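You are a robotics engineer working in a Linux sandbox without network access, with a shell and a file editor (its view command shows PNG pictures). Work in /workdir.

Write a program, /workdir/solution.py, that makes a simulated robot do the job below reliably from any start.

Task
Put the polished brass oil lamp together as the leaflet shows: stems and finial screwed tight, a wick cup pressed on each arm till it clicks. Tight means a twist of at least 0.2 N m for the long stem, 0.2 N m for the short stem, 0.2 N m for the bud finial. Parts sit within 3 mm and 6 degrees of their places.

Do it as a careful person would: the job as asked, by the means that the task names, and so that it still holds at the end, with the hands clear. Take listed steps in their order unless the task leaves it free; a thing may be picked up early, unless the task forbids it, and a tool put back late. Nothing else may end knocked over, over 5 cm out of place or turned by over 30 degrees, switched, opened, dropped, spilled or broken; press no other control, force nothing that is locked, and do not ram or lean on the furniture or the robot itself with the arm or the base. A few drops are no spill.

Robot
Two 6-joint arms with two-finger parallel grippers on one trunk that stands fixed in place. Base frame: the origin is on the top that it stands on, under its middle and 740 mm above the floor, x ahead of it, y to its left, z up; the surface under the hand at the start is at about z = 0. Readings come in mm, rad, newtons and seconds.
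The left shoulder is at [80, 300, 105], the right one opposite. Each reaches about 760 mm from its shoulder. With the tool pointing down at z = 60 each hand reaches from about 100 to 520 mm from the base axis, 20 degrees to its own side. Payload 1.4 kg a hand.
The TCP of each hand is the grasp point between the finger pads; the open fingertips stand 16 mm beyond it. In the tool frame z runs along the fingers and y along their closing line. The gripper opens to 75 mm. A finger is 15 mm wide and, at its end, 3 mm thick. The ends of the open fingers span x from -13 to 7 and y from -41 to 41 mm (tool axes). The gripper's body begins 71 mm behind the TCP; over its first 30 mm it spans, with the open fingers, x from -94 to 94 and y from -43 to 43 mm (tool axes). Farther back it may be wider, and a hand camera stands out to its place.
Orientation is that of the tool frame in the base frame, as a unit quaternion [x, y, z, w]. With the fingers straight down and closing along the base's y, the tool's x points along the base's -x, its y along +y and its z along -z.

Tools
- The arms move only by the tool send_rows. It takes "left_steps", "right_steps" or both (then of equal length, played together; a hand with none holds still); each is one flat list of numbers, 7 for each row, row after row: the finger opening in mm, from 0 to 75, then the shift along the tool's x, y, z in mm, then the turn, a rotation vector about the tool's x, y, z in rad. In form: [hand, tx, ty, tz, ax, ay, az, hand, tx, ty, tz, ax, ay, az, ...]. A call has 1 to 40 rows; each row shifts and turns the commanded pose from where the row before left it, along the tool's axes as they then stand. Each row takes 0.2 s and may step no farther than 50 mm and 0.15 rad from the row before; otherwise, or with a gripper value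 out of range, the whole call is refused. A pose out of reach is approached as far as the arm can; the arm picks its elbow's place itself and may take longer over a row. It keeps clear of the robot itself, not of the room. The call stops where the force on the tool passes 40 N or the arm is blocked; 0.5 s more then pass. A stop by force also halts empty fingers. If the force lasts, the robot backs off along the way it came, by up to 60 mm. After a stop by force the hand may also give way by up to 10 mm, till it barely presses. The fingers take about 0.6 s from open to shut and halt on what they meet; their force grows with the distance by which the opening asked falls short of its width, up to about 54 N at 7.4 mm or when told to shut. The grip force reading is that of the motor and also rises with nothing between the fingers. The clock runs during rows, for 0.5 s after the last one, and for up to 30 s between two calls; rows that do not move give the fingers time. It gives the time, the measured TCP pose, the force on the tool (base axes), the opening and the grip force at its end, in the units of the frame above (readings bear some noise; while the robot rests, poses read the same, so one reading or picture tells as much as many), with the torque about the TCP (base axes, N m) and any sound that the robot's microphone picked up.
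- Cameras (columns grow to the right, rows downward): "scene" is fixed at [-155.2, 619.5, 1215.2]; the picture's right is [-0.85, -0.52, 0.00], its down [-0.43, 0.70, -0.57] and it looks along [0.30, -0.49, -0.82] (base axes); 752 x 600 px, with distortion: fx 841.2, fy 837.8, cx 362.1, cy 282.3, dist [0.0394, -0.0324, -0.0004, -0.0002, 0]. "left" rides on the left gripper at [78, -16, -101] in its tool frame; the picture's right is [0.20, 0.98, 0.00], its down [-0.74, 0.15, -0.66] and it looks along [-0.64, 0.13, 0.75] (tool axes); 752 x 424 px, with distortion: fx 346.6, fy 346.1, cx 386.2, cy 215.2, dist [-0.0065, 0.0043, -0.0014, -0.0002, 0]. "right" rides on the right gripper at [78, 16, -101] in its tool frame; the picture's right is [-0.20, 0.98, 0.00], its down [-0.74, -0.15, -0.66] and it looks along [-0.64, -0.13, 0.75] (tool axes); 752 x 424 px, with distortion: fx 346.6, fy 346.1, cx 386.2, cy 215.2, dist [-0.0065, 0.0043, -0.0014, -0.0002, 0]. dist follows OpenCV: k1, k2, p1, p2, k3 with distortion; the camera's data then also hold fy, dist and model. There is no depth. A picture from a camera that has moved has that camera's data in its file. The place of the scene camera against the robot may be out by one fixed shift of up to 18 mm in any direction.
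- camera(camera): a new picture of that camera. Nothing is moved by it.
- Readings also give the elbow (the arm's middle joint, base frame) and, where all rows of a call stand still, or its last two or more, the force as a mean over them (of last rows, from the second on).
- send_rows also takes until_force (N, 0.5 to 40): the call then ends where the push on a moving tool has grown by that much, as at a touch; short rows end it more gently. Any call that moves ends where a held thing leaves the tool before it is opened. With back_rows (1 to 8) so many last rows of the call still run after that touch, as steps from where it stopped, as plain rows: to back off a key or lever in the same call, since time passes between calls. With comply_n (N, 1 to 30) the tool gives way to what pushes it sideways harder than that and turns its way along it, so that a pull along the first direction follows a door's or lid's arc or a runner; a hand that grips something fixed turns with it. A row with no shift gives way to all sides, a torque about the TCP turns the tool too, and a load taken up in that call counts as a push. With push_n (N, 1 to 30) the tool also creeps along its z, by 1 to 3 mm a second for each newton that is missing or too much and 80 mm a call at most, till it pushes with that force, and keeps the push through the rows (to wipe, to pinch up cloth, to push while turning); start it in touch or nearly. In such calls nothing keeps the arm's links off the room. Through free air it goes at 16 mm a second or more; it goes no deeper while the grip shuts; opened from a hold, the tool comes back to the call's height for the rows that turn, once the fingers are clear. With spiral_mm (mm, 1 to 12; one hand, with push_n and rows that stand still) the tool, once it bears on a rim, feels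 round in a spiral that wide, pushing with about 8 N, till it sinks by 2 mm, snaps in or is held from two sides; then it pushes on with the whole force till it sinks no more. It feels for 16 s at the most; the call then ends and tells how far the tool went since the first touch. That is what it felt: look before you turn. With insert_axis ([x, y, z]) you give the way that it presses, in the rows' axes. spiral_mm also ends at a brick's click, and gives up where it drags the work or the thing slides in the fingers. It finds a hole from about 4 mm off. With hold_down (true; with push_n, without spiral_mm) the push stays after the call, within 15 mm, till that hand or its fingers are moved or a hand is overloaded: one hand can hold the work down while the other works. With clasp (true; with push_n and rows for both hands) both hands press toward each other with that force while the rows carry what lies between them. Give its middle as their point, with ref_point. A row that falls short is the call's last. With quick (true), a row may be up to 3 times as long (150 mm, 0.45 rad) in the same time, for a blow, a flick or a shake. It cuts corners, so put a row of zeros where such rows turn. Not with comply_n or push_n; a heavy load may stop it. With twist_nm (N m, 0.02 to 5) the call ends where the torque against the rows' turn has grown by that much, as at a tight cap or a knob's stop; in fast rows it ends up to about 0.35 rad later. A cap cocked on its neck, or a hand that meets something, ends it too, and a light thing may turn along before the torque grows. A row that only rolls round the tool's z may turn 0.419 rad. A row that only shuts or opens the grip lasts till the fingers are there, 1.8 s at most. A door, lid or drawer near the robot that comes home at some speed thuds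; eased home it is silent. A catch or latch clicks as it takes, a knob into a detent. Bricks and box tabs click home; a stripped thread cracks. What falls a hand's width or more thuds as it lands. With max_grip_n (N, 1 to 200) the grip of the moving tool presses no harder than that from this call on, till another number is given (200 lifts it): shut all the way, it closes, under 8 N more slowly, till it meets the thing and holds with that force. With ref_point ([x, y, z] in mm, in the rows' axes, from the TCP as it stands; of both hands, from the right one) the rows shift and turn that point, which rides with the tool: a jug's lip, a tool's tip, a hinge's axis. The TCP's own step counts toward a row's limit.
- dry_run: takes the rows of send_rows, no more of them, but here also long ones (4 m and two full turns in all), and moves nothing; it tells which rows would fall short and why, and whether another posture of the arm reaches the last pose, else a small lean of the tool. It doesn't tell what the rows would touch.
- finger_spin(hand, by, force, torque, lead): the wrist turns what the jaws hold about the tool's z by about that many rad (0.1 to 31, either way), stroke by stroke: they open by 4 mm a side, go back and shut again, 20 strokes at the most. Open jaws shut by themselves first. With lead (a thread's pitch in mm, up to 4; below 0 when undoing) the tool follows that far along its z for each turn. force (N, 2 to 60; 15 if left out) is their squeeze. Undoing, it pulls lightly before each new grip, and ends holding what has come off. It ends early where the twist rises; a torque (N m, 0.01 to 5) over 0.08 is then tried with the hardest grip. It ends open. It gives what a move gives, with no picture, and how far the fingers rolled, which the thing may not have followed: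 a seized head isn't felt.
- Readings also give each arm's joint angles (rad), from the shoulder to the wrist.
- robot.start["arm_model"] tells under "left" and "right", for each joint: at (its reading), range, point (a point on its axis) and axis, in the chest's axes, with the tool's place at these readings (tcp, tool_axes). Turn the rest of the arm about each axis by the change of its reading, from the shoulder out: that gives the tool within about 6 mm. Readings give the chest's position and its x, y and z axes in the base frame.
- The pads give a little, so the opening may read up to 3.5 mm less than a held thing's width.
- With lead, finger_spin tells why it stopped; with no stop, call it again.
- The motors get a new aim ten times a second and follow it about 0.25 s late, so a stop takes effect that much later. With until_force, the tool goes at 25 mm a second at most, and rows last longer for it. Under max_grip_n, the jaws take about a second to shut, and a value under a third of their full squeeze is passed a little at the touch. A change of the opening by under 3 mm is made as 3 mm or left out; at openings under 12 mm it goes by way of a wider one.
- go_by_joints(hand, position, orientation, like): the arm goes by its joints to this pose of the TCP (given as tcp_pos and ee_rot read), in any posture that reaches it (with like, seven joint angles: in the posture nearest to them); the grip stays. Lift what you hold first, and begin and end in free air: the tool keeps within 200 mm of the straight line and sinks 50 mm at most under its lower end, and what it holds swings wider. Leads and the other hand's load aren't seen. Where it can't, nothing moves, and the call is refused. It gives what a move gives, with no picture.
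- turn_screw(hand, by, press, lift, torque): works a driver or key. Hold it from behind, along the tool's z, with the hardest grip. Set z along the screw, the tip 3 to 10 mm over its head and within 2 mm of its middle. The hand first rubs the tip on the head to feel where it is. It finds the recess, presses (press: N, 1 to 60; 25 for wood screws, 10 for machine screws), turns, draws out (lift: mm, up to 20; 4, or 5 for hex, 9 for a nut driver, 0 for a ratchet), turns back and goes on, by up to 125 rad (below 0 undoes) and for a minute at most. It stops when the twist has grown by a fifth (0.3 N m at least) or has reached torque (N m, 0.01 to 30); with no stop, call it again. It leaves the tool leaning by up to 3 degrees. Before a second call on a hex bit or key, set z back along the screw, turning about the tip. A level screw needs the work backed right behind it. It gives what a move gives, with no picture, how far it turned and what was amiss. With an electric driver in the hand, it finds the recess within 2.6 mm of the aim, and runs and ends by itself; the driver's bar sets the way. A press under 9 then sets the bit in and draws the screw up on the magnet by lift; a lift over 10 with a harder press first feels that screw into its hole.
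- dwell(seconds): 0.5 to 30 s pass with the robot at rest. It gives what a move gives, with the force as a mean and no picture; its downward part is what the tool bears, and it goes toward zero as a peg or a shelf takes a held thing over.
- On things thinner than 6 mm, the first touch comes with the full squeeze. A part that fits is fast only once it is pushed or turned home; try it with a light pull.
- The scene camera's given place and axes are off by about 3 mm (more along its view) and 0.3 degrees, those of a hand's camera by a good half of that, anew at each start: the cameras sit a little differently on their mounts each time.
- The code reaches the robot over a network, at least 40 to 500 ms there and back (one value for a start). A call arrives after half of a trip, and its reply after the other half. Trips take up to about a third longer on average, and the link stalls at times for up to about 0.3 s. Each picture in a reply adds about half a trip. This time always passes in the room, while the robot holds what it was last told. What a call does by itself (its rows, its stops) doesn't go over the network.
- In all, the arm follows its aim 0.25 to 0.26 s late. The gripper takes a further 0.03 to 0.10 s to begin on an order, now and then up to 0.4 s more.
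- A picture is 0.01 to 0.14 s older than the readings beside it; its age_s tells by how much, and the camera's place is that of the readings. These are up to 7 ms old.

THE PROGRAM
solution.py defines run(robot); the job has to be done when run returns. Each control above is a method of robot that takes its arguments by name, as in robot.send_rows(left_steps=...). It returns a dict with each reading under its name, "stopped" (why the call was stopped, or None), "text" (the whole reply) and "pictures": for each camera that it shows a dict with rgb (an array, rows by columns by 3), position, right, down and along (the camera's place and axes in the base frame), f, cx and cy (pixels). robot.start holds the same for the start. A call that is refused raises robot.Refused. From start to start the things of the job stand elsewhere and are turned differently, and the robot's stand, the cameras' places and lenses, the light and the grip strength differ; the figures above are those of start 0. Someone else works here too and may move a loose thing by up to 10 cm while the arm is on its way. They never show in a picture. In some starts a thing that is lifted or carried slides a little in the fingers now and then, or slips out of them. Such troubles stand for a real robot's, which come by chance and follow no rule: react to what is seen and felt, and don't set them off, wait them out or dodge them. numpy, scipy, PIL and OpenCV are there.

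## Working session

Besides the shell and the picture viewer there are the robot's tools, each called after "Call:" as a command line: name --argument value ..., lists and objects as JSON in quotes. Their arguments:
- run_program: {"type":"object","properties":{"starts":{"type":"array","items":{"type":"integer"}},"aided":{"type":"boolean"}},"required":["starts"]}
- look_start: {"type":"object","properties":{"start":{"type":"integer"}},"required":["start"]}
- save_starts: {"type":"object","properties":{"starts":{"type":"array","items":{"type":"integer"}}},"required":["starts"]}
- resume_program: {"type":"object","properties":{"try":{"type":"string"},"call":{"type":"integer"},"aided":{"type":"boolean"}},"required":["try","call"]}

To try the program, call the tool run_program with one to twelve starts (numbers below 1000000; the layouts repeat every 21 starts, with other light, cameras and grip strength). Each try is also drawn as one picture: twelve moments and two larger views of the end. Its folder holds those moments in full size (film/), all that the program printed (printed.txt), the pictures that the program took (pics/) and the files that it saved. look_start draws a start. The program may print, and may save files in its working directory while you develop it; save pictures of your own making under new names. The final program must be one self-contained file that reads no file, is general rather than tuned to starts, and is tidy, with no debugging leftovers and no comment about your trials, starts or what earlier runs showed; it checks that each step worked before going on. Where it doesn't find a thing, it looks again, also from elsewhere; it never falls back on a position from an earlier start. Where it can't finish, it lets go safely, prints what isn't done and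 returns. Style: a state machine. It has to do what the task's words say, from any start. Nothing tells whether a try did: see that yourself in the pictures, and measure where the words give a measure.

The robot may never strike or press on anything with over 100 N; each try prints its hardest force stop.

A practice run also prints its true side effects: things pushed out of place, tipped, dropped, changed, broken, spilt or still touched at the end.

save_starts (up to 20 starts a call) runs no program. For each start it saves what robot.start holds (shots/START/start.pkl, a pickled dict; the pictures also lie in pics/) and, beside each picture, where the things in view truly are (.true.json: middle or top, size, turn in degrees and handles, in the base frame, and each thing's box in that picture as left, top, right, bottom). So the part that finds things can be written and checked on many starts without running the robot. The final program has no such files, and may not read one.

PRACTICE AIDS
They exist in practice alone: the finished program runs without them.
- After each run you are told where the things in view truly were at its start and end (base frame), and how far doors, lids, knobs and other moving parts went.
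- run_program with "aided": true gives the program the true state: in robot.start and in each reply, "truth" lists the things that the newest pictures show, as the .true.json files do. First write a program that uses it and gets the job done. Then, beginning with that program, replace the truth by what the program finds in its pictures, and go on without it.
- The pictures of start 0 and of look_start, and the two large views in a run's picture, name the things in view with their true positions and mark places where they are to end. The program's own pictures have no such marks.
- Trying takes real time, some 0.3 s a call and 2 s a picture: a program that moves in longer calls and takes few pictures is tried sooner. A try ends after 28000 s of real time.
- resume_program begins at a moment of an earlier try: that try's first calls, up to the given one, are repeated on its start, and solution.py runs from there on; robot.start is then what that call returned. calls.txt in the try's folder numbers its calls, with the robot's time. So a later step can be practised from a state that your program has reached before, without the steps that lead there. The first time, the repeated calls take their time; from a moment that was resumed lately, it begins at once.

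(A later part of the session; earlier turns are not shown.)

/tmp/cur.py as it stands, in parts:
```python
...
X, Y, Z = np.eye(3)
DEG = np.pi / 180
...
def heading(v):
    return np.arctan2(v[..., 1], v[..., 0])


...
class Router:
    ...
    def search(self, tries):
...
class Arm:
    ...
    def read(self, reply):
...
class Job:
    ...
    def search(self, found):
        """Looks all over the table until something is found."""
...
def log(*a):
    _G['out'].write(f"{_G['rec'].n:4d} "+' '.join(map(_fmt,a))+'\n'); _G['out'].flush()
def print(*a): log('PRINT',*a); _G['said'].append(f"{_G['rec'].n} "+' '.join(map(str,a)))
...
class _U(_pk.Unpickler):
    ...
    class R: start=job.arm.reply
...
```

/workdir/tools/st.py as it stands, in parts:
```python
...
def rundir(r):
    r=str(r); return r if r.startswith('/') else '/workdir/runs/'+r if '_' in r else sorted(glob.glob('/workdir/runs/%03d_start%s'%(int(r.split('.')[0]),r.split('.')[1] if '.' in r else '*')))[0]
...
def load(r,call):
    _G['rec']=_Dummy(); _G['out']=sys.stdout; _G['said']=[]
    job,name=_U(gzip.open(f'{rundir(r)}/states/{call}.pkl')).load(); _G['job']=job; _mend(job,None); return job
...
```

```bash
cd /workdir; for r in 031_start14 032_start14 032_start19 032_start5 032_start15 032_start8; do echo $r; grep " stroke .*ring:" runs/$r/trace.txt | grep -B2 -A1 "True" | cut -c1-130 | head -11; done
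```

```text
031_start14
 495 stroke 0.15 False 120.07 0.07 0.51 55.30 foot:-33 ring:-6 long:105 short:-20
 503 stroke 0.15 False 120.11 0.06 0.09 55.60 foot:-33 ring:-6 long:105 short:-141
 511 stroke 0.15 True 68.66 -0.09 -0.34 55.80 foot:-33 ring:-6 long:105 short:150
 519 stroke 0.60 True 31.80 0.02 -0.60 56.00 foot:-33 ring:-22 long:90 short:118
 834 stroke 0.15 False 120.08 0.07 7.36 56.20 foot:-33 ring:-22 star:-19 long:90 short:119 finial:86
--
 973 stroke 0.15 False 120.78 -0.02 0.87 55.50 foot:-33 ring:-21 star:-15 long:90 short:119 finial:87
 983 stroke 0.15 False 121.03 0.08 0.44 56.40 foot:-33 ring:-21 star:-14 long:90 short:119 finial:-36
 993 stroke 0.15 True 70.17 -0.05 0.01 55.70 foot:-33 ring:-21 star:-10 long:90 short:119 finial:-102
1001 stroke 0.40 True 9.78 0.00 -0.25 55.50 foot:-33 ring:-22 star:-11 long:90 short:117 finial:-112
1290 stroke 0.15 True 6.38 -0.01 -0.44 55.80 foot:-33 ring:-22 star:-10 long:90 short:119 finial:-111
032_start14
 477 stroke 0.15 False 120.08 0.02 -0.04 55.80 foot:-34 ring:-6 long:107 short:-20
 486 stroke 0.15 False 119.76 0.06 -0.47 55.80 foot:-35 ring:-6 long:107 short:-140
 494 stroke 0.15 True 67.83 -0.06 -0.89 56.10 foot:-35 ring:-6 long:107 short:151
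 503 stroke 0.60 True 31.98 0.03 -1.11 55.80 foot:-35 ring:-27 long:87 short:120
 603 stroke 0.15 False 119.66 0.05 6.65 55.70 foot:-35 ring:-27 star:-25 long:87 short:120 finial:85
--
 725 stroke 0.15 False 120.17 0.01 0.44 56.00 foot:-35 ring:-27 star:-25 long:87 short:120 finial:89
 733 stroke 0.15 False 120.23 0.06 0.02 56.10 foot:-35 ring:-27 star:-25 long:87 short:120 finial:-33
 741 stroke 0.15 True 73.66 -0.07 -0.41 55.50 foot:-35 ring:-27 star:-22 long:87 short:123 finial:-105
 750 stroke 0.40 True 17.83 -0.08 -0.68 55.90 foot:-35 ring:-28 star:-33 long:86 short:113 finial:-119
032_start19
 489 stroke 0.15 False 118.20 0.04 0.35 55.40 foot:-33 ring:143 long:147 short:29
 498 stroke 0.15 False 118.34 0.02 -0.05 54.90 foot:-33 ring:143 long:147 short:-90
 506 stroke 0.15 True 81.19 -0.03 -0.47 54.00 foot:-33 ring:143 long:147 short:-173
 518 stroke 0.60 True 31.86 -0.06 -0.75 54.60 foot:-33 ring:126 long:131 short:159
 667 stroke 0.15 False 119.22 0.07 7.07 55.20 foot:-33 ring:126 star:125 long:131 short:159 finial:68
--
 792 stroke 0.15 False 119.04 0.07 0.72 54.60 foot:-33 ring:126 star:125 long:131 short:159 finial:77
 800 stroke 0.15 False 119.41 0.04 0.30 53.70 foot:-33 ring:126 star:125 long:131 short:159 finial:-41
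 808 stroke 0.15 True 85.73 -0.03 -0.12 55.70 foot:-33 ring:126 star:125 long:131 short:157 finial:-124
 817 stroke 0.40 True 16.63 -0.08 -0.41 54.80 foot:-33 ring:125 star:118 long:131 short:152 finial:-141
032_start5
 478 stroke 0.15 False 119.59 0.05 0.13 51.30 foot:76 ring:145 long:124 short:90
 487 stroke 0.15 False 119.87 0.05 -0.29 50.70 foot:76 ring:143 long:124 short:-32
 495 stroke 0.15 True 59.52 -0.07 -0.70 50.40 foot:76 ring:139 long:120 short:-91
 505 stroke 0.60 True 30.54 0.09 -0.92 50.80 foot:76 ring:132 long:114 short:-120
 646 stroke 0.15 False 119.96 0.01 7.30 51.40 foot:76 ring:132 star:61 long:114 short:-120 finial:106
--
 771 stroke 0.15 False 120.10 0.02 0.93 51.30 foot:76 ring:132 star:61 long:114 short:-120 finial:109
 779 stroke 0.15 False 120.18 0.06 0.51 51.20 foot:76 ring:132 star:61 long:114 short:-120 finial:-10
 788 stroke 0.15 True 82.12 -0.11 0.10 49.70 foot:76 ring:132 star:59 long:114 short:-122 finial:-97
 797 stroke 0.40 True 12.24 -0.08 -0.18 50.80 foot:76 ring:131 star:53 long:113 short:-128 finial:-106
032_start15
 462 stroke 0.15 False 119.96 0.07 0.22 56.80 ring:-9 long:138 short:-32
 470 stroke 0.15 False 119.44 -0.01 -0.21 57.00 ring:-9 long:138 short:-151
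 479 stroke 0.15 True 62.21 0.13 -0.63 56.50 ring:-11 long:135 short:147
 488 stroke 0.60 True 37.47 -0.01 -0.85 56.90 ring:-27 long:120 short:112
 576 stroke 0.15 False 119.76 0.05 6.91 57.10 ring:-27 star:-17 long:120 short:112 finial:-28
--
 700 stroke 0.15 False 118.88 0.03 0.69 57.10 ring:-27 star:-17 long:120 short:112 finial:-20
 709 stroke 0.15 False 119.13 0.03 0.26 56.90 ring:-27 star:-17 long:120 short:112 finial:-139
 717 stroke 0.15 True 81.79 -0.10 -0.17 57.20 ring:-27 star:-19 long:120 short:110 finial:139
 726 stroke 0.40 True 25.25 -0.04 -0.47 57.00 ring:-28 star:-27 long:120 short:102 finial:123
032_start8
 444 stroke 0.15 False 120.16 -0.01 0.09 52.80 foot:-19 ring:138 long:138 short:78
 453 stroke 0.15 False 119.52 0.06 -0.33 53.30 foot:-19 ring:138 long:138 short:-41
 461 stroke 0.15 True 73.33 -0.06 -0.78 53.00 foot:-19 ring:138 long:138 short:-114
 472 stroke 0.60 True 42.47 -0.11 -1.05 48.70 foot:-19 ring:126 long:126 short:-141
 566 stroke 0.15 False 119.79 0.04 6.78 52.50 foot:-19 ring:126 star:-87 long:126 short:-141 finial:81
--
 688 stroke 0.15 False 119.63 0.02 0.53 53.00 foot:-19 ring:126 star:-86 long:126 short:-141 finial:84
 696 stroke 0.15 False 119.80 0.05 0.11 52.50 foot:-19 ring:126 star:-86 long:126 short:-141 finial:-36
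 704 stroke 0.15 True 76.35 -0.07 -0.30 53.30 foot:-19 ring:126 star:-87 long:126 short:-141 finial:-110
 712 stroke 0.40 True 18.58 -0.01 -0.57 49.20 foot:-20 ring:125 star:-88 long:126 short:-142 finial:-120
```

```bash
cd /workdir; cat > tools/turns.py <<'E'
"total turn of each thread (truth) since it engaged, after every stroke that met its twist or was slow"
import sys,glob,pickle,re,numpy as np
N={'lamp foot':'foot','long stem':'long','short stem':'short','bud finial':'finial'}; B={'long':'foot','short':'long','finial':'short'}
for d in sorted(sum([glob.glob(f'/workdir/runs/{int(r):03d}_*') for r in sys.argv[1:]],[])):
    L=pickle.load(open(d+'/log.pkl','rb')); Y={}; y={}; side={}
    for n,k,e in L:
        y=dict(y,**{N[t['name']]:t['yaw'] for t in e.get('truth') or [] if t['name'] in N}); Y[e['n']]=y; side[e['n']]='l' if 'left_steps' in k else 'r'
    T=open(d+'/trace.txt').read().splitlines(); eng={}; out=''; cur=None
    def tot(p,n): return -np.unwrap([Y[i][p]-Y[i][B[p]] for i in range(eng[p],n+1)],period=360)[[0,-1]]@[-1,1]
    for l in T:
        a=l.split()
        if len(a)<2 or not a[0].isdigit(): continue
        if a[1]=='STATE': cur=a[3]
        if a[1]=='enter' and cur in B: eng[cur]=int(a[0])
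        if a[1]=='stroke' and cur in B and a[3] in('True','False') and (a[3]=='True' or a[2]!='0.15'):
            n=int(a[0]); out+=(f' | {cur[0].upper()}{side[n]}' if a[2]=='0.15' else ' '+a[3][0])+' '+'/'.join('%.0f'%tot(p,n) for p in B if p in eng)
    n=max(Y); print(d[-11:].replace('start','').split('/')[-1],out,'| end','/'.join('%.0f'%tot(p,n) for p in B if p in eng))
E
python tools/turns.py 30 31 32
```

```text
030_1  | Ll 1086 T 1092 | Sl 1092/1080 F 1101/1094 T 1101/1095 | Fr 1101/1095/2167 T 1101/1100/2174 | end 1101/1099/2173
030_10  | Ll 1086 T 1094 | Sr 1094/1078 T 1103/1098 | Fr 1103/1098/2167 T 1104/1099/2174 | end 1115/1100/2173
030_11  | Ll 1081 T 1095 | Sr 1095/1078 T 1104/1100 | Fr 1104/1100/2165 T 1105/1100/2175 | end 1105/1099/2174
030_2  | end 
030_20  | Ll 1084 T 1093 | Sl 1093/1080 T 1103/1098 | end 1103/1098
030_3  | Ll 1086 T 1092 | end 1092
030_4  | Ll 1080 T 1091 | Sl 1091/1082 T 1102/1097 | Fl 1102/1097/2166 T 1102/1099/2172 | end 1102/1099/2172
030_5  | end 
030_6  | Ll 1082 T 1092 | Sl 1093/1078 T 1103/1097 | Fl 1103/1097/2164 T 1103/1099/2174 | end 1103/1077/2170
030_7  | end 
030_8  | end 
030_9  | Ll 1080 T 1082 | Sl 1085/1081 F 1103/1097 T 1103/1097 | Fr 1103/1097/2167 T 1103/1099/2173 | end 1103/1097/2174
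031_10  | Ll 1078 T 1091 | Sr 1092/1080 T 1103/1097 | Fr 1102/1097/2165 T 1103/1099/2174 | end 1102/1100/2173
031_12  | Ll 1087 T 1094 | Sl 1094/1081 T 1103/1098 | Fr 1103/1099/2163 T 1104/1100/2174 | end 1104/1100/2174
031_13  | Ll 1078 T 1092 | Sl 1092/1080 T 1104/1098 | Fr 1104/1098/2165 T 1104/1100/2172 | end 1104/1099/2173
031_14  | Ll 1079 T 1089 | Sl 1089/1082 T 1104/1099 | Fr 1104/1098/2164 T 1104/1100/2172 | Fl 1104/1098/2173 T 1104/1100/2173 | end 1104/1100/2173
031_2  | Ll 1085 T 1092 | Sl 1092/1078 T 1105/1100 | Fr 1105/1100/2167 T 1105/1101/2173 | end 1105/1101/2173
031_20  | Ll 1079 T 1088 | Sl 1088/1079 F 1102/1098 T 1102/1098 | Fr 1102/1100/2166 T 1102/1101/2174 | end 1102/1101/2174
031_3  | Ll 1079 T 1078 | Sl 1081/1077 F 1101/1096 T 1100/1096 | Fr 1100/1096/2167 T 1101/1099/2173 | end 1101/1099/2172
031_4  | Ll 1084 T 1092 | Sl 1092/1078 T 1104/1097 | Fl 1103/1098/2163 T 1104/1099/2173 | end 1104/1098/2174
031_5  | end 
031_6  | Ll 1085 T 1087 | Sl 1088/1078 T 1103/1098 | Fl 1103/1098/2170 T 1103/1102/2174 | end 1103/1102/2174
031_7  | end 
031_8  | end 
032_14  | Ll 1082 T 1087 | Sl 1086/1081 T 1106/1092 | Fr 1106/1089/2169 T 1107/1098/2173 | end 1106/1099/2173
032_15  | Ll 1078 T 1087 | Sl 1090/1070 T 1105/1090 | Fl 1105/1092/2165 T 1105/1100/2173 | end 1105/1099/2174
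032_16  | Ll 1084 T 1084 | Sl 1084/1080 F 1106/1100 T 1106/1100 | Fr 1106/1100/2169 T 1106/1102/2176 | end 1106/1102/2176
032_17  | Ll 1082 T 1094 | Sl 1094/1079 T 1104/1098 | Fr 1104/1098/2165 T 1104/1099/2175 | end 1104/1099/2175
032_18  | Ll 1081 T 1091 | Sl 1091/1081 T 1105/1094 | Fr 1105/1097/2166 T 1105/1099/2172 | end 1105/1099/2172
032_19  | Ll 1084 T 1087 | Sl 1089/1081 T 1105/1093 | Fr 1105/1095/2163 T 1105/1100/2175 | end 1105/1100/2174
032_21  | Ll 1084 T 1085 | Sl 1086/1081 F 1103/1096 T 1103/1096 | Fr 1103/1096/2169 T 1103/1099/2174 | end 1103/1099/2174
032_22  | Ll 1077 T 1097 | Sl 1097/1078 F 1103/1097 T 1103/1097 | Fr 1103/1097/2166 T 1104/1098/2174 | end 1103/1099/2174
032_30  | Ll 1020 F 1075 T 1087 | Sl 1087/1080 F 1104/1098 T 1104/1097 | Fr 1104/1097/2166 T 1104/1099/2174 | end 1104/1098/2174
032_5  | Ll 1079 T 1093 | Sr 1097/1069 T 1103/1092 | Fr 1103/1094/2171 T 1104/1099/2174 | end 1103/1100/2173
032_7  | Ll 1079 T 1091 | Sl 1092/1075 F 1102/1096 T 1102/1097 | Fr 1102/1096/2167 T 1103/1100/2176 | end 1103/1100/2175
032_8  | Ll 1078 T 1093 | Sr 1093/1083 T 1105/1098 | Fr 1105/1098/2166 T 1104/1099/2175 | end 1104/1099/2174
```

```bash
cd /workdir
for r in 031_start3 030_start9 032_start16 032_start21 032_start22 032_start17 032_start19 032_start14; do echo $r; grep " stroke .*long:" runs/$r/trace.txt | grep -v ring: | tail -3 | cut -c1-130; done
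tools/py <<'E'
for r,n in (('32.14',503),('32.19',518),('32.5',505),('32.15',488),('32.8',472),('31.14',519)):
    print(r)
    for nm,k,d in pickle.load(open(rundir(r)+'/log.pkl','rb')):
        if n-2<=d['n']<=n+3 and nm=='send_rows':
            s='left' if 'left_steps' in k else 'right'; R=Rotation.from_quat(d[s+'_ee_rot']).as_matrix()
            print(' ',d['n'],'t',d['t'],len(k[s+'_steps'])//7,'head %.1f'%(heading(R[:,1])/DEG),'F',d[s+'_contact_force'],'T',d[s+'_wrist_torque'][2],'w',d[s+'_gripper_width'],[t['yaw'] for t in d['truth'] if 'stem' in t['name']],(d['stopped'] or '')[10:60])
E
```

```text
031_start3
 313 stroke 0.15 False 119.63 0.05 0.42 53.60 foot:140 long:-155
 321 stroke 0.15 True 65.29 -0.15 -0.01 54.10 foot:140 long:139
 329 stroke 0.45 True 1.49 0.08 -0.23 52.20 foot:140 long:140
030_start9
 634 stroke 0.15 False 119.64 0.00 0.28 59.10 foot:170 long:-164
 642 stroke 0.15 True 73.66 0.03 -0.15 59.40 foot:170 long:122
 650 stroke 0.45 True 0.86 0.18 -0.40 58.60 foot:170 long:120
032_start16
 291 stroke 0.15 False 119.56 0.06 -0.29 55.90 foot:-177 long:-151
 299 stroke 0.15 True 76.37 -0.08 -0.71 51.20 foot:-177 long:140
 309 stroke 0.45 True 5.09 0.05 -0.97 56.10 foot:-177 long:140
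032_start21
 248 stroke 0.15 False 120.10 0.05 -0.00 53.60 foot:-20 long:-123
 257 stroke 0.15 True 69.77 -0.17 -0.42 54.20 foot:-20 long:161
 268 stroke 0.45 True 1.38 -0.09 -0.68 53.40 foot:-20 long:160
032_start22
 308 stroke 0.15 False 119.26 0.02 -0.27 51.10 foot:108 long:-156
 316 stroke 0.15 True 68.86 -0.04 -0.67 50.50 foot:108 long:135
 327 stroke 0.45 True 38.16 0.10 -0.92 51.40 foot:106 long:113
032_start17
 271 stroke 0.15 False 119.94 0.06 -0.44 58.30 foot:-103 long:-127
 279 stroke 0.15 True 73.93 -0.05 -0.86 58.10 foot:-103 long:158
 289 stroke 0.45 True 12.01 -0.01 -1.11 58.10 foot:-103 long:146
032_start19
 270 stroke 0.15 False 118.89 0.06 0.39 55.20 foot:-33 long:-135
 279 stroke 0.15 True 73.24 -0.12 -0.02 54.80 foot:-33 long:152
 289 stroke 0.45 True 5.80 0.01 -0.27 55.50 foot:-33 long:149
032_start14
 289 stroke 0.15 False 119.36 0.06 -0.19 56.30 foot:-34 long:-178
 297 stroke 0.15 True 71.72 -0.04 -0.60 55.70 foot:-34 long:112
 306 stroke 0.45 True 5.10 0.07 -0.86 56.10 foot:-34 long:107
32.14
  501 t 861.4 1 head 92.7 F [0.4, 3.9, -1.8] T 0.0 w 48.5 [107.0, 151.0] 
  502 t 863.0 1 head 92.9 F [0.6, 0.2, 0.9] T 0.03 w 26.6 [107.0, 151.0] 
  503 t 871.9 40 head 62.2 F [0.8, -0.6, -0.8] T 0.03 w 26.6 [87.0, 120.0]  row 26 (left hand): the torque grew by the amount
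  504 t 872.9 1 head 62.2 F [-0.4, -0.6, 0.1] T 0.02 w 48.7 [87.0, 120.0] 
  506 t 874.4 1 head 62.3 F [0.6, 2.5, -3.3] T -0.07 w 48.7 [87.0, 120.0] 
32.19
  516 t 878.5 1 head 103.4 F [0.3, -0.3, -0.3] T 0.03 w 48.8 [147.0, -173.0] 
  517 t 880.1 1 head 103.3 F [1.0, -1.8, -0.4] T 0.01 w 26.6 [147.0, -173.0] 
  518 t 889.8 40 head 71.6 F [-0.4, 1.5, 0.0] T -0.06 w 26.4 [131.0, 159.0]  row 25 (left hand): the torque grew by the amount
  519 t 890.9 1 head 71.8 F [-0.4, 0.6, -0.5] T -0.05 w 48.4 [131.0, 159.0] 
  521 t 893.0 1 head 71.9 F [0.4, 1.4, -2.0] T -0.02 w 48.4 [131.0, 159.0] 
32.5
  503 t 1012.2 1 head -147.0 F [4.3, 1.2, 1.3] T 0.03 w 48.3 [120.0, -91.0] 
  504 t 1013.5 1 head -147.4 F [-2.6, -0.4, -0.1] T -0.06 w 26.7 [120.0, -92.0] 
  505 t 1022.1 40 head -177.0 F [0.6, -0.2, -0.2] T 0.09 w 26.7 [114.0, -120.0]  row 23 (right hand): the torque grew by the amoun
  506 t 1023.4 1 head -177.1 F [0.9, -0.5, -0.4] T 0.01 w 48.6 [114.0, -120.0] 
  508 t 1025.2 1 head -178.3 F [-0.9, 0.8, -2.4] T -0.03 w 48.6 [114.0, -120.0] 
32.15
  486 t 755.1 1 head 97.3 F [-0.6, -4.4, 2.0] T 0.05 w 48.1 [135.0, 147.0] 
  487 t 756.6 1 head 97.1 F [0.3, -0.2, 0.4] T -0.01 w 26.4 [135.0, 147.0] 
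  488 t 764.9 40 head 60.7 F [0.6, -0.4, -0.6] T -0.01 w 26.4 [120.0, 112.0]  row 29 (left hand): the torque grew by the amount
  489 t 765.9 1 head 60.9 F [0.2, 0.5, 0.0] T -0.02 w 48.4 [120.0, 112.0] 
  491 t 767.0 1 head 61.3 F [-1.1, 2.1, -0.7] T 0.01 w 48.4 [120.0, 112.0] 
32.8
  470 t 844.5 1 head -154.2 F [1.0, 0.0, 0.2] T -0.02 w 48.0 [138.0, -114.0] 
  471 t 846.2 1 head -154.4 F [2.0, 1.3, -0.6] T 0.07 w 27.3 [138.0, -114.0] 
  472 t 855.8 40 head 163.3 F [-1.3, -0.3, -0.4] T -0.11 w 26.4 [126.0, -141.0]  row 33 (right hand): the torque grew by the amoun
  473 t 857.0 1 head 163.2 F [-0.1, 0.8, -0.4] T 0.01 w 48.4 [126.0, -141.0] 
  475 t 858.5 1 head 162.4 F [-2.0, 0.4, -2.8] T -0.01 w 48.4 [126.0, -141.0] 
31.14
  517 t 875.0 1 head 93.5 F [0.7, -0.2, -0.1] T -0.01 w 48.2 [105.0, 150.0] 
  518 t 876.0 1 head 93.6 F [0.8, 1.0, 0.1] T 0.03 w 26.4 [105.0, 150.0] 
  519 t 883.7 40 head 62.9 F [-0.7, 0.3, 0.2] T 0.02 w 26.4 [90.0, 118.0]  row 26 (left hand): the torque grew by the amount
  520 t 884.7 1 head 62.8 F [-0.6, -0.3, -0.3] T -0.01 w 48.2 [90.0, 118.0] 
  522 t 886.3 1 head 62.5 F [-0.2, 0.3, -0.3] T 0.01 w 48.2 [90.0, 118.0] 
```

```bash
cd /workdir; tools/py <<'E'
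import re
for r in sorted(glob.glob('/workdir/runs/032_*'))+['31.3','30.9']:
    prev=None; s2=''
    for nm,k,d in pickle.load(open(rundir(r)+'/log.pkl','rb')):
        if nm!='send_rows': continue
        s='left' if 'left_steps' in k else 'right'
        if k.get('twist_nm',0)>0.3 and d['stopped']:
            h=lambda d:heading(Rotation.from_quat(d[s+'_ee_rot']).as_matrix()[:,1])/DEG
            row=int(re.search(r'row (\d+)',d['stopped'])[1])
            s2+=' | %.2f row %d cmd %.0f hand %.0f extra %.1fs w%.1f'%(k['twist_nm'],row,row*1.42,(h(prev)-h(d))%360,d['t']-prev['t']-0.2*row,prev[s+'_gripper_width']); txt=d['text']
        prev=d
    print(r[-7:],s2)
print(txt[:900])
E
```

```text
start14  | 0.45 row 6 cmd 9 hand 5 extra 1.3s w28.3 | 0.60 row 26 cmd 37 hand 31 extra 3.7s w26.6 | 0.40 row 15 cmd 21 hand 17 extra 2.5s w26.4
start15  | 0.45 row 9 cmd 13 hand 10 extra 1.8s w28.3 | 0.60 row 29 cmd 41 hand 36 extra 2.5s w26.4 | 0.40 row 20 cmd 28 hand 24 extra 4.2s w27.0
start16  | 0.45 row 6 cmd 9 hand 5 extra 1.3s w28.8 | 0.40 row 20 cmd 28 hand 26 extra 3.8s w27.3
start17  | 0.45 row 10 cmd 14 hand 12 extra 2.9s w29.1 | 0.60 row 40 cmd 57 hand 54 extra 7.6s w27.2 | 0.40 row 18 cmd 26 hand 21 extra 3.4s w26.9
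start18  | 0.45 row 9 cmd 13 hand 8 extra 2.6s w28.9 | 0.60 row 31 cmd 44 hand 40 extra 5.0s w26.9 | 0.40 row 17 cmd 24 hand 20 extra 2.9s w26.9
start19  | 0.45 row 6 cmd 9 hand 6 extra 1.5s w28.4 | 0.60 row 25 cmd 36 hand 32 extra 4.7s w26.6 | 0.40 row 14 cmd 20 hand 15 extra 3.0s w27.2
start21  | 0.45 row 3 cmd 4 hand 1 extra 0.6s w29.1 | 0.40 row 18 cmd 26 hand 22 extra 2.6s w27.3
start22  | 0.45 row 29 cmd 41 hand 39 extra 3.6s w29.4 | 0.40 row 11 cmd 16 hand 13 extra 2.9s w26.4
start30  | 0.40 row 11 cmd 16 hand 14 extra 3.6s w26.6
_start5  | 0.45 row 21 cmd 30 hand 27 extra 3.9s w29.1 | 0.60 row 23 cmd 33 hand 30 extra 4.0s w26.7 | 0.40 row 11 cmd 16 hand 12 extra 2.7s w26.7
_start7  | 0.45 row 22 cmd 31 hand 28 extra 4.0s w29.2 | 0.40 row 12 cmd 17 hand 15 extra 3.3s w26.6
_start8  | 0.45 row 13 cmd 18 hand 15 extra 3.9s w28.8 | 0.60 row 33 cmd 47 hand 42 extra 3.0s w27.3 | 0.40 row 16 cmd 23 hand 19 extra 3.1s w27.0
31.3  | 0.45 row 4 cmd 6 hand 3 extra 0.4s w29.1 | 0.40 row 13 cmd 18 hand 16 extra 3.4s w26.7
30.9  | 0.45 row 3 cmd 4 hand 1 extra 0.7s w29.3 | 0.40 row 12 cmd 17 hand 14 extra 2.6s w26.6
t: 2183.8
left_tcp_pos: [248.4, 389.3, 259.1]
left_ee_rot: [-0.201, 0.902, 0.084, 0.372]
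left_contact_force: [1.0, -2.0, 0.1]
left_wrist_torque: [0.02, -0.04, 0.04]
left_gripper_width: 36.9
left_gripper_force: 0.1
left_joint angles: [-0.442, -0.637, 0.0, 1.843, 1.154, 1.571, -0.003]
left_elbow: [-63.9, 240.9, 317.0]
right_tcp_pos: [280.1, -9.9, 234.9]
right_ee_rot: [0.669, -0.595, -0.353, -0.272]
right_contact_force: [-1.4, 0.2, 0.1]
right_wrist_torque: [0.04, 0.01, -0.07]
right_gripper_width: 26.2
right_gripper_force: 58.6
right_joint angles: [0.654, 0.017, 0.0, 1.534, 1.054, 0.778, -0.805]
right_elbow: [79.0, -284.9, 369.0]
right joints allow a turn about the tool's z of: [2.967, -1.222]
chest position: [0.1, -0.1, 105.0]
chest axes: [[1.0, 0.0, 0.0], [0.0, 1.0, 0.0], [0.0, 0.0, 1.0]]
stopped in row 12 (right hand): the torque grew by the amount asked; the commanded pose is now the mea
```

```bash
cd /workdir; tools/py <<'E'
for r,n in (('31.3',329),('30.9',650),('32.21',268),('32.16',309)):
    print(r)
    for nm,k,d in pickle.load(open(rundir(r)+'/log.pkl','rb')):
        if (n-2<=d['n']<=n+1 or n-12<d['n']<n and 'twist_nm' in k) and nm=='send_rows':
            s='left' if 'left_steps' in k else 'right'; R=Rotation.from_quat(d[s+'_ee_rot']).as_matrix()
            print(' ',d['n'],'t',d['t'],len(k[s+'_steps'])//7,'head %.1f'%(heading(R[:,1])/DEG),'F',d[s+'_contact_force'],'T',d[s+'_wrist_torque'],'w',d[s+'_gripper_width'],[t['yaw'] for t in d['truth'] if 'long' in t['name']],(d['stopped'] or '')[10:18],d[s+'_joint angles'][4:])
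E
ls runs/032_start19 | head -20; grep -v "^ *$" runs/032_start19/printed.txt | head -20; cat exp/twist.py | head -60
```

```text
31.3
  321 t 561.1 18 head 26.8 F [2.8, -0.2, 0.2] T [0.01, 0.04, -0.15] w 29.4 [139.0]  row 11  [-0.005, 1.422, -0.136]
  327 t 567.0 1 head 93.5 F [0.5, -1.9, 0.2] T [-0.04, 0.01, -0.04] w 50.4 [139.0]  [0.749, 2.459, 1.154]
  328 t 568.5 1 head 93.3 F [1.6, 0.4, 0.4] T [0.23, -0.06, 0.01] w 29.1 [139.0]  [0.757, 2.464, 1.152]
  329 t 569.7 40 head 90.7 F [0.7, 1.3, 0.3] T [0.17, -0.12, 0.08] w 28.8 [140.0]  row 4 ( [0.681, 2.463, 1.07]
  330 t 570.9 1 head 90.9 F [0.1, 0.5, -0.5] T [-0.01, -0.02, -0.02] w 50.9 [140.0]  [0.682, 2.463, 1.073]
30.9
  642 t 1311.8 18 head 20.0 F [-0.4, 1.6, 2.3] T [-0.02, -0.12, 0.03] w 29.3 [122.0]  row 12  [-0.016, 1.267, -0.201]
  648 t 1319.3 1 head 94.5 F [0.1, 0.3, -0.2] T [-0.01, 0.0, -0.01] w 50.2 [122.0]  [0.723, 2.464, 1.182]
  649 t 1320.6 1 head 94.3 F [0.6, -1.3, -0.4] T [0.32, 0.03, 0.11] w 29.3 [122.0]  [0.724, 2.466, 1.176]
  650 t 1321.9 40 head 93.2 F [-0.5, 0.7, 0.5] T [0.05, -0.12, 0.18] w 29.3 [120.0]  row 3 ( [0.679, 2.464, 1.138]
  651 t 1323.2 1 head 93.2 F [-0.8, 0.1, 0.9] T [0.03, -0.01, 0.04] w 50.2 [120.0]  [0.679, 2.464, 1.138]
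32.21
  257 t 459.9 18 head 29.7 F [1.8, -1.3, 1.2] T [-0.03, 0.22, -0.17] w 28.5 [161.0]  row 13  [0.044, 1.353, -0.171]
  266 t 468.8 1 head 99.1 F [1.3, 1.7, -1.2] T [-0.03, 0.0, -0.06] w 50.5 [161.0]  [0.792, 2.494, 1.171]
  267 t 470.3 1 head 99.2 F [0.1, -0.2, 0.3] T [0.14, -0.11, 0.13] w 29.1 [161.0]  [0.792, 2.492, 1.171]
  268 t 471.5 40 head 98.0 F [-0.2, 2.3, 0.0] T [-0.16, -0.1, -0.09] w 29.1 [160.0]  row 3 ( [0.752, 2.492, 1.134]
  269 t 472.6 1 head 98.0 F [0.2, 0.2, 0.0] T [0.03, 0.02, -0.01] w 49.9 [160.0]  [0.75, 2.491, 1.134]
32.16
  299 t 511.7 18 head 17.5 F [0.0, 1.4, 0.7] T [-0.01, -0.04, -0.08] w 28.2 [140.0]  row 13  [-0.063, 1.218, -0.152]
  307 t 520.2 1 head 95.0 F [-0.6, -1.6, -0.4] T [-0.01, -0.04, 0.05] w 50.4 [140.0]  [0.674, 2.449, 1.213]
  308 t 521.8 1 head 95.1 F [-0.2, -1.0, 0.6] T [0.18, -0.03, 0.07] w 28.8 [141.0]  [0.675, 2.457, 1.213]
  309 t 524.3 40 head 89.6 F [0.3, 0.6, -0.4] T [-0.01, -0.08, 0.05] w 28.5 [140.0]  row 6 ( [0.506, 2.424, 1.065]
  310 t 525.3 1 head 89.6 F [-0.8, -0.1, 0.0] T [-0.04, -0.02, 0.03] w 50.4 [140.0]  [0.504, 2.424, 1.061]
calls.txt
film
film.png
log.pkl
pics
printed.txt
solution.py
states
trace.txt
604 fit: the bud finial slipped out of the fingers
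left 0 calls 1073 cpu 130 wall 2493
def experiment(job,rec):
    arm=job.arm; part=job.part; part.local=shift(-6.8*Z)@part.local
    for a in job.arms: a.read(rec.start)
    arm.read(rec.go_by_joints(hand=arm.side, position=list(arm.reply[arm.side + "_tcp_pos"]), orientation=list(arm.reply[arm.side + "_ee_rot"]), like=list(arm.reply[arm.side + "_joint angles"]))); arm._restart()
    tool=lambda yaw: shift(origin(part.pose) + 9 * Z) @ attitude(yaw, 55*DEG)
    def note(tag):
        t=(arm.sent-arm.hand.read)*STIFFNESS; piv,ax=joint_axes(arm.hand.read); J=np.c_[np.cross(ax,origin(forward(arm.hand.read)[0])-piv)/1000,ax]; w=np.linalg.solve(J,t)
        log(tag,'aim',heading(arm.aim[:3,2])/DEG,'hand',heading(arm.hand.pose[:3,2])/DEG,'T',arm.torque*100,'F',arm.force,'est',w[5]*100,arm.reply[arm.side+'_gripper_force'],_yaws())
    def regrip(yaw):
        arm.grip(48); arm.bias=np.zeros(6); arm.line(tool(heading(arm.hand.pose[:3,2]))); job.turn_by(wrap(yaw*DEG-heading(arm.aim[:3,2]))); job.world.look(arm.side); arm.line(tool(yaw*DEG)); arm.settle(1.0); arm.grip(0)
    regrip(100); job.turn_by(-50*DEG); note('pre')
    regrip(110); note('start')
    for i in range(34):
        job.turn_by(-3*DEG); note(i)
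    arm.send([arm.goal]*15); note('wait')
    regrip(40); note('open')
    for i in range(14):
        job.turn_by(4*DEG); note('undo')
    arm.grip(48); note('end')
```

```bash
cd /workdir; for r in runs/027* runs/028*; do echo $r; grep " aim " $r/trace.txt | sed -E 's/ F \[[^]]*\]//; s/T \[ *[^ ]+ +[^ ]+ +([^] ]+) *\]/T\1/; s/ring:[-0-9]+ //; s/star:[-0-9]+ //; s/(\.[0-9])[0-9]/\1/g; s/(foot|long|short|finial)://g; s/ aim//; s/ hand//; s/ est [^ ]+ [^ ]+//' | awk '{$1=""; printf "%s |", $0} END {print ""}' | cut -c1-2600; done
```

```text
runs/027_start0
 pre 50.0 50.9 T4. -21 137 117 -89 | start 110.0 109.6 T-5. -21 137 117 -89 | 0 107.0 107.1 T5. -21 137 117 -92 | 1 104.0 104.5 T10. -21 137 117 -95 | 2 101.0 101.1 T3. -21 137 117 -98 | 3 98.0 98.7 T8. -21 137 117 -100 | 4 95.0 95.6 T10. -21 137 117 -104 | 5 92.0 92.5 T11. -21 137 117 -106 | 6 89.0 90.1 T11. -21 137 117 -109 | 7 86.0 86.8 T11. -21 137 116 -110 | 8 83.0 83.7 T21. -21 137 116 -113 | 9 80.0 81.0 T7. -21 137 115 -116 | 10 77.0 78.2 T8. -21 137 113 -118 | 11 74.0 75.2 T22. -21 137 112 -120 | 12 71.0 72.1 T19. -21 136 112 -120 | 13 68.0 68.6 T9. -21 136 112 -120 | 14 65.0 65.8 T15. -21 136 112 -120 | 15 62.0 63.0 T12. -21 136 112 -120 | 16 59.0 59.8 T16. -21 136 112 -121 | 17 56.0 57.2 T15. -21 136 110 -123 | 18 53.0 54.1 T19. -21 136 108 -126 | 19 50.1 50.8 T38. -21 136 107 -128 | 20 47.1 48.1 T20. -21 135 105 -131 | 21 44.1 45.2 T26. -21 134 103 -133 | 22 41.1 42.4 T21. -21 133 101 -136 | 23 38.1 39.3 T21. -21 132 99 -138 | 24 35.1 36.6 T21. -21 131 98 -141 | 25 32.1 33.4 T23. -21 130 96 -144 | 26 29.1 30.5 T59. -21 129 94 -146 | 27 26.1 27.3 T58. -21 128 92 -148 | 28 23.1 24.4 T27. -21 128 90 -151 | 29 20.1 21.2 T29. -21 127 89 -153 | 30 17.1 18.3 T25. -21 126 88 -154 | 31 14.1 15.1 T65. -21 126 87 -156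 | 32 11.1 11.8 T32. -21 126 86 -157 | 33 8.1 8.1 T26. -21 125 86 -157 | wait 8.1 8.1 T6. -21 125 86 -157 | open 40.0 40.4 T3. -21 125 86 -157 | undo 43.9 43.2 T-17. -21 126 86 -157 | undo 47.9 47.3 T-2. -21 126 86 -157 | undo 51.9 51.8 T-7. -21 126 86 -157 | undo 55.9 55.8 T-9. -21 126 86 -156 | undo 59.8 59.3 T-39. -21 126 86 -156 | undo 63.8 62.9 T-26. -21 126 87 -156 | undo 67.8 66.7 T-19. -21 126 90 -152 | undo 71.8 71.4 T-17. -21 126 95 -147 | undo 75.8 75.5 T-13. -21 126 99 -143 | undo 79.8 79.7 T-11. -21 126 103 -139 | undo 83.8 84.3 T-6. -21 126 107 -135 | undo 87.8 87.6 T-1. -21 126 111 -131 | undo 91.8 92.3 T-5. -21 126 116 -127 | undo 95.8 96.0 T-20. -21 126 119 -123 | end 95.8 96.0 T-1. -21 126 119 -123 |
runs/028_start0
 0.0 False -109.6 -109.2 T0. -19 -132 | 0.0 True -63.2 -63.2 T-8. -19 152 | 0.1 True 9.9 9.9 T0. -19 153 | 0.1 True 9.6 9.6 T-2. -19 153 | 0.1 True 6.9 6.9 T-7. -19 150 | 0.2 True 5.4 5.4 T3. -19 148 | 0.2 True 4.5 4.5 T-4. -19 148 | 0.3 True 1.2 1.2 T0. -19 145 | 0.3 True -1.2 -1.2 T-5. -19 143 | 0.4 True -2.7 -2.7 T-12. -19 142 | 0.4 True -5.2 -5.2 T8. -19 140 | 0.5 True -7.5 -7.5 T-20. -19 138 | 0.6 True -12.0 -12.0 T7. -19 135 | 0.7 False -109.7 -106.9 T14. -45 107 |
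```

```bash
cd /workdir; diff runs/031_start14/solution.py runs/032_start14/solution.py | grep -n -i "stroke\|twist\|turn_by\|bias\|settle" | head -20; tools/py <<'E'
import re
for r in sorted(glob.glob('/workdir/runs/03[01]_*')):
    prev=None; s2=''
    for nm,k,d in pickle.load(open(rundir(r)+'/log.pkl','rb')):
        if nm!='send_rows': continue
        s='left' if 'left_steps' in k else 'right'
        if k.get('twist_nm',0)>0.5 and d['stopped']:
            h=lambda d:heading(Rotation.from_quat(d[s+'_ee_rot']).as_matrix()[:,1])/DEG
            row=int(re.search(r'row (\d+)',d['stopped'])[1])
            s2+=' | %.2f row %d cmd %.0f hand %.0f extra %.1fs w%.1f'%(k['twist_nm'],row,row*1.42,(h(prev)-h(d))%360,d['t']-prev['t']-0.2*row,prev[s+'_gripper_width']); txt=d['text']
        prev=d
    if s2: print(r[-11:],s2)
print(txt[850:])
E
```

```text
2:< class Fit(namedtuple("Fit", "score shown centre twist information pull")):
4:<     twist, information and pull describe the part's shift and turn against the camera, about the point centre."""
6:> class Fit(namedtuple("Fit", "score shown count centre twist information pull")):
8:>     points that are visible; twist, information and pull describe the part's shift and turn against the camera,
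21:<         return Fit(score, shown.mean() * visible.mean(), centre, twist, damping @ information, damping @ pull)
23:>         return Fit(score, shown.mean() * visible.mean(), visible.sum(), centre, twist, damping @ information, damping @ pull)
25:> MOST_BIAS = 15.0                        # how far the command may lead the hand to make up for friction and sag
27:< MOST_BIAS = np.array([0.03, 0.03, 0.03, 0.07, 0.06, 0.06])
31:<             self.bias = np.clip(self.bias + (0.9 if attempt == 0 else 0.7) * (self.goal - self.hand.read), -MOST_BIAS, MOST_BIAS)
33:>             bias = np.clip(self.bias + (0.9 if attempt == 0 else 0.7) * (self.goal - self.hand.read), -0.1, 0.1)
34:>             self.bias = bias / max(1, norm(origin(self.pose_at(self.goal + bias)) - origin(self.aim)) / MOST_BIAS)
119:>             bias = arm.bias
121:<             arm.bias = np.zeros(6)
124:>             arm.bias = bias
131:<             if stroke(SNUG, False) and (stroke(FULL_TWIST[part.kind.name], True) or stroke(TIGHT, True)):
133:>             if stroke(SNUG, False) and (stroke(self.twists[part.kind.name], True) or stroke(TIGHT, True)):
135:<         if twist > 5 * DEG and self.twists["finial"] < self.twists["short"]:
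137:>         if twist > 8 * DEG and self.twists["finial"] < self.twists["short"]:
139:<         if abs(twist) > 6 * DEG:
141:>         if abs(twist) > 8 * DEG:
030_start10  | 0.60 row 28 cmd 40 hand 36 extra 3.6s w26.4
030_start11  | 0.60 row 29 cmd 41 hand 36 extra 4.5s w26.6
030_start20  | 0.60 row 38 cmd 54 hand 48 extra 6.1s w27.4
/030_start4  | 0.60 row 24 cmd 34 hand 32 extra 5.4s w26.5
/030_start6  | 0.60 row 31 cmd 44 hand 40 extra 5.8s w27.0
031_start10  | 0.60 row 28 cmd 40 hand 36 extra 5.0s w26.4
031_start12  | 0.60 row 23 cmd 33 hand 28 extra 3.0s w27.1
031_start13  | 0.60 row 32 cmd 45 hand 40 extra 2.8s w26.6
031_start14  | 0.60 row 26 cmd 37 hand 31 extra 2.5s w26.4
/031_start2  | 0.60 row 30 cmd 43 hand 37 extra 2.0s w27.0
/031_start4  | 0.60 row 27 cmd 38 hand 34 extra 3.3s w26.5
/031_start6  | 0.60 row 35 cmd 50 hand 45 extra 2.9s w27.0
 amount asked; the commanded pose is now the measured one
```

```bash
cd /workdir; cat > /tmp/c.py <<'E'
import sys,glob,pickle,re,numpy as np
N={'lamp foot':'foot','long stem':'long','short stem':'short','bud finial':'finial'}; B={'long':'foot','short':'long','finial':'short'}; R={p:[] for p in B}
for d in sorted(sum([glob.glob(f'/workdir/runs/{int(r):03d}_*') for r in sys.argv[1:]],[])):
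    L=pickle.load(open(d+'/log.pkl','rb')); Y={}; y={}; E={}
    for n,k,e in L:
        y=dict(y,**{N[t['name']]:t['yaw'] for t in e.get('truth') or [] if t['name'] in N}); Y[e['n']]=y; E[e['n']]=('left' if 'left_steps' in k else 'right',e)
    eng={}; cur=None
    def tot(p,n): return -np.unwrap([Y[i][p]-Y[i][B[p]] for i in range(eng[p],n+1)],period=360)[[0,-1]]@[-1,1]
    for l in open(d+'/trace.txt'):
        a=l.split()
        if len(a)<2 or not a[0].isdigit(): continue
        if a[1]=='STATE': cur=a[3]
        if a[1]=='enter' and cur in B: eng[cur]=int(a[0])
        if a[1]=='stroke' and cur in B and a[3] in('True','False') and float(a[2])>.3:
            n=int(a[0]); s,e=E[n-1]; f=E[n][1]; nm=lambda v:np.hypot(*v[:2])
            R[cur].append((int((tot(cur,n)+20)%1080-20),a[3][0],'M%.2f/%.2f F%.0f/%.0f z%.0f/%.0f'%(nm(e[s+'_wrist_torque']),nm(f[s+'_wrist_torque']),nm(e[s+'_contact_force']),nm(f[s+'_contact_force']),e[s+'_contact_force'][2],f[s+'_contact_force'][2])))
for p in ('long','short'): print(p,' | '.join(' '.join(map(str,r)) for r in sorted(R[p])))
E
python /tmp/c.py 30 31 32
```

```text
long -5 F M0.04/0.06 F1/1 z0/0 | -2 T M0.24/0.21 F2/1 z0/0 | 2 T M0.32/0.13 F1/1 z-0/0 | 4 T M0.18/0.08 F1/1 z1/-0 | 5 T M0.18/0.19 F0/2 z0/0 | 7 T M0.14/0.09 F2/2 z-1/-2 | 7 T M0.15/0.06 F1/1 z-0/1 | 7 T M0.17/0.07 F1/1 z-0/-1 | 7 T M0.48/0.05 F2/1 z-0/0 | 8 T M0.17/0.16 F1/1 z-0/1 | 9 T M0.06/0.08 F1/1 z-0/-0 | 11 T M0.08/0.06 F2/1 z1/1 | 11 T M0.13/0.14 F2/3 z1/0 | 11 T M0.14/0.05 F2/2 z-1/0 | 11 T M0.23/0.09 F2/1 z-0/0 | 12 T M0.01/0.17 F1/2 z0/0 | 12 T M0.06/0.07 F1/2 z1/1 | 12 T M0.09/0.09 F1/1 z-0/0 | 12 T M0.11/0.11 F1/1 z-1/-0 | 12 T M0.12/0.10 F1/1 z0/-0 | 12 T M0.16/0.04 F1/1 z0/1 | 13 T M0.03/0.11 F2/1 z0/0 | 13 T M0.13/0.07 F2/1 z0/1 | 13 T M0.24/0.02 F1/0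 z-0/1 | 14 T M0.06/0.09 F1/3 z-1/-2 | 14 T M0.11/0.14 F2/1 z-0/-1 | 14 T M0.18/0.22 F1/2 z1/1 | 15 T M0.13/0.02 F2/1 z0/0 | 17 T M0.32/0.16 F1/1 z-0/-1
short 10 T M0.13/0.05 F0/1 z0/-1 | 12 T M0.04/0.12 F1/1 z1/-1 | 12 T M0.24/0.09 F3/1 z-0/-0 | 13 T M0.16/0.07 F2/2 z-0/0 | 14 F M0.02/0.04 F1/2 z0/-1 | 14 T M0.15/0.12 F1/1 z1/1 | 16 F M0.05/0.09 F1/3 z-0/-0 | 16 F M0.11/0.13 F0/4 z-0/-0 | 16 F M0.15/0.17 F1/4 z-1/0 | 17 F M0.14/0.12 F2/3 z1/-1 | 17 F M0.26/0.29 F1/6 z-0/2 | 17 T M0.02/0.05 F1/2 z-1/0 | 17 T M0.03/0.11 F1/1 z-0/-1 | 17 T M0.09/0.16 F1/1 z1/0 | 17 T M0.17/0.10 F2/1 z-0/0 | 18 F M0.07/0.08 F1/3 z1/-0 | 18 F M0.13/0.10 F1/4 z0/-1 | 18 T M0.06/0.02 F1/1 z1/-1 | 18 T M0.06/0.04 F1/0 z0/0 | 18 T M0.06/0.05 F2/2 z1/-1 | 18 T M0.09/0.09 F2/0 z0/0 | 18 T M0.13/0.09 F1/1 z0/2 | 18 T M0.13/0.10 F1/1 z0/0 | 18 T M0.27/0.04 F2/1 z-1/-0 | 19 T M0.16/0.04 F1/1 z0/0 | 20 F M0.04/0.12 F0/2 z0/-2 | 20 T M0.08/0.05 F1/2 z0/0 | 20 T M0.12/0.05 F2/2 z0/0
```

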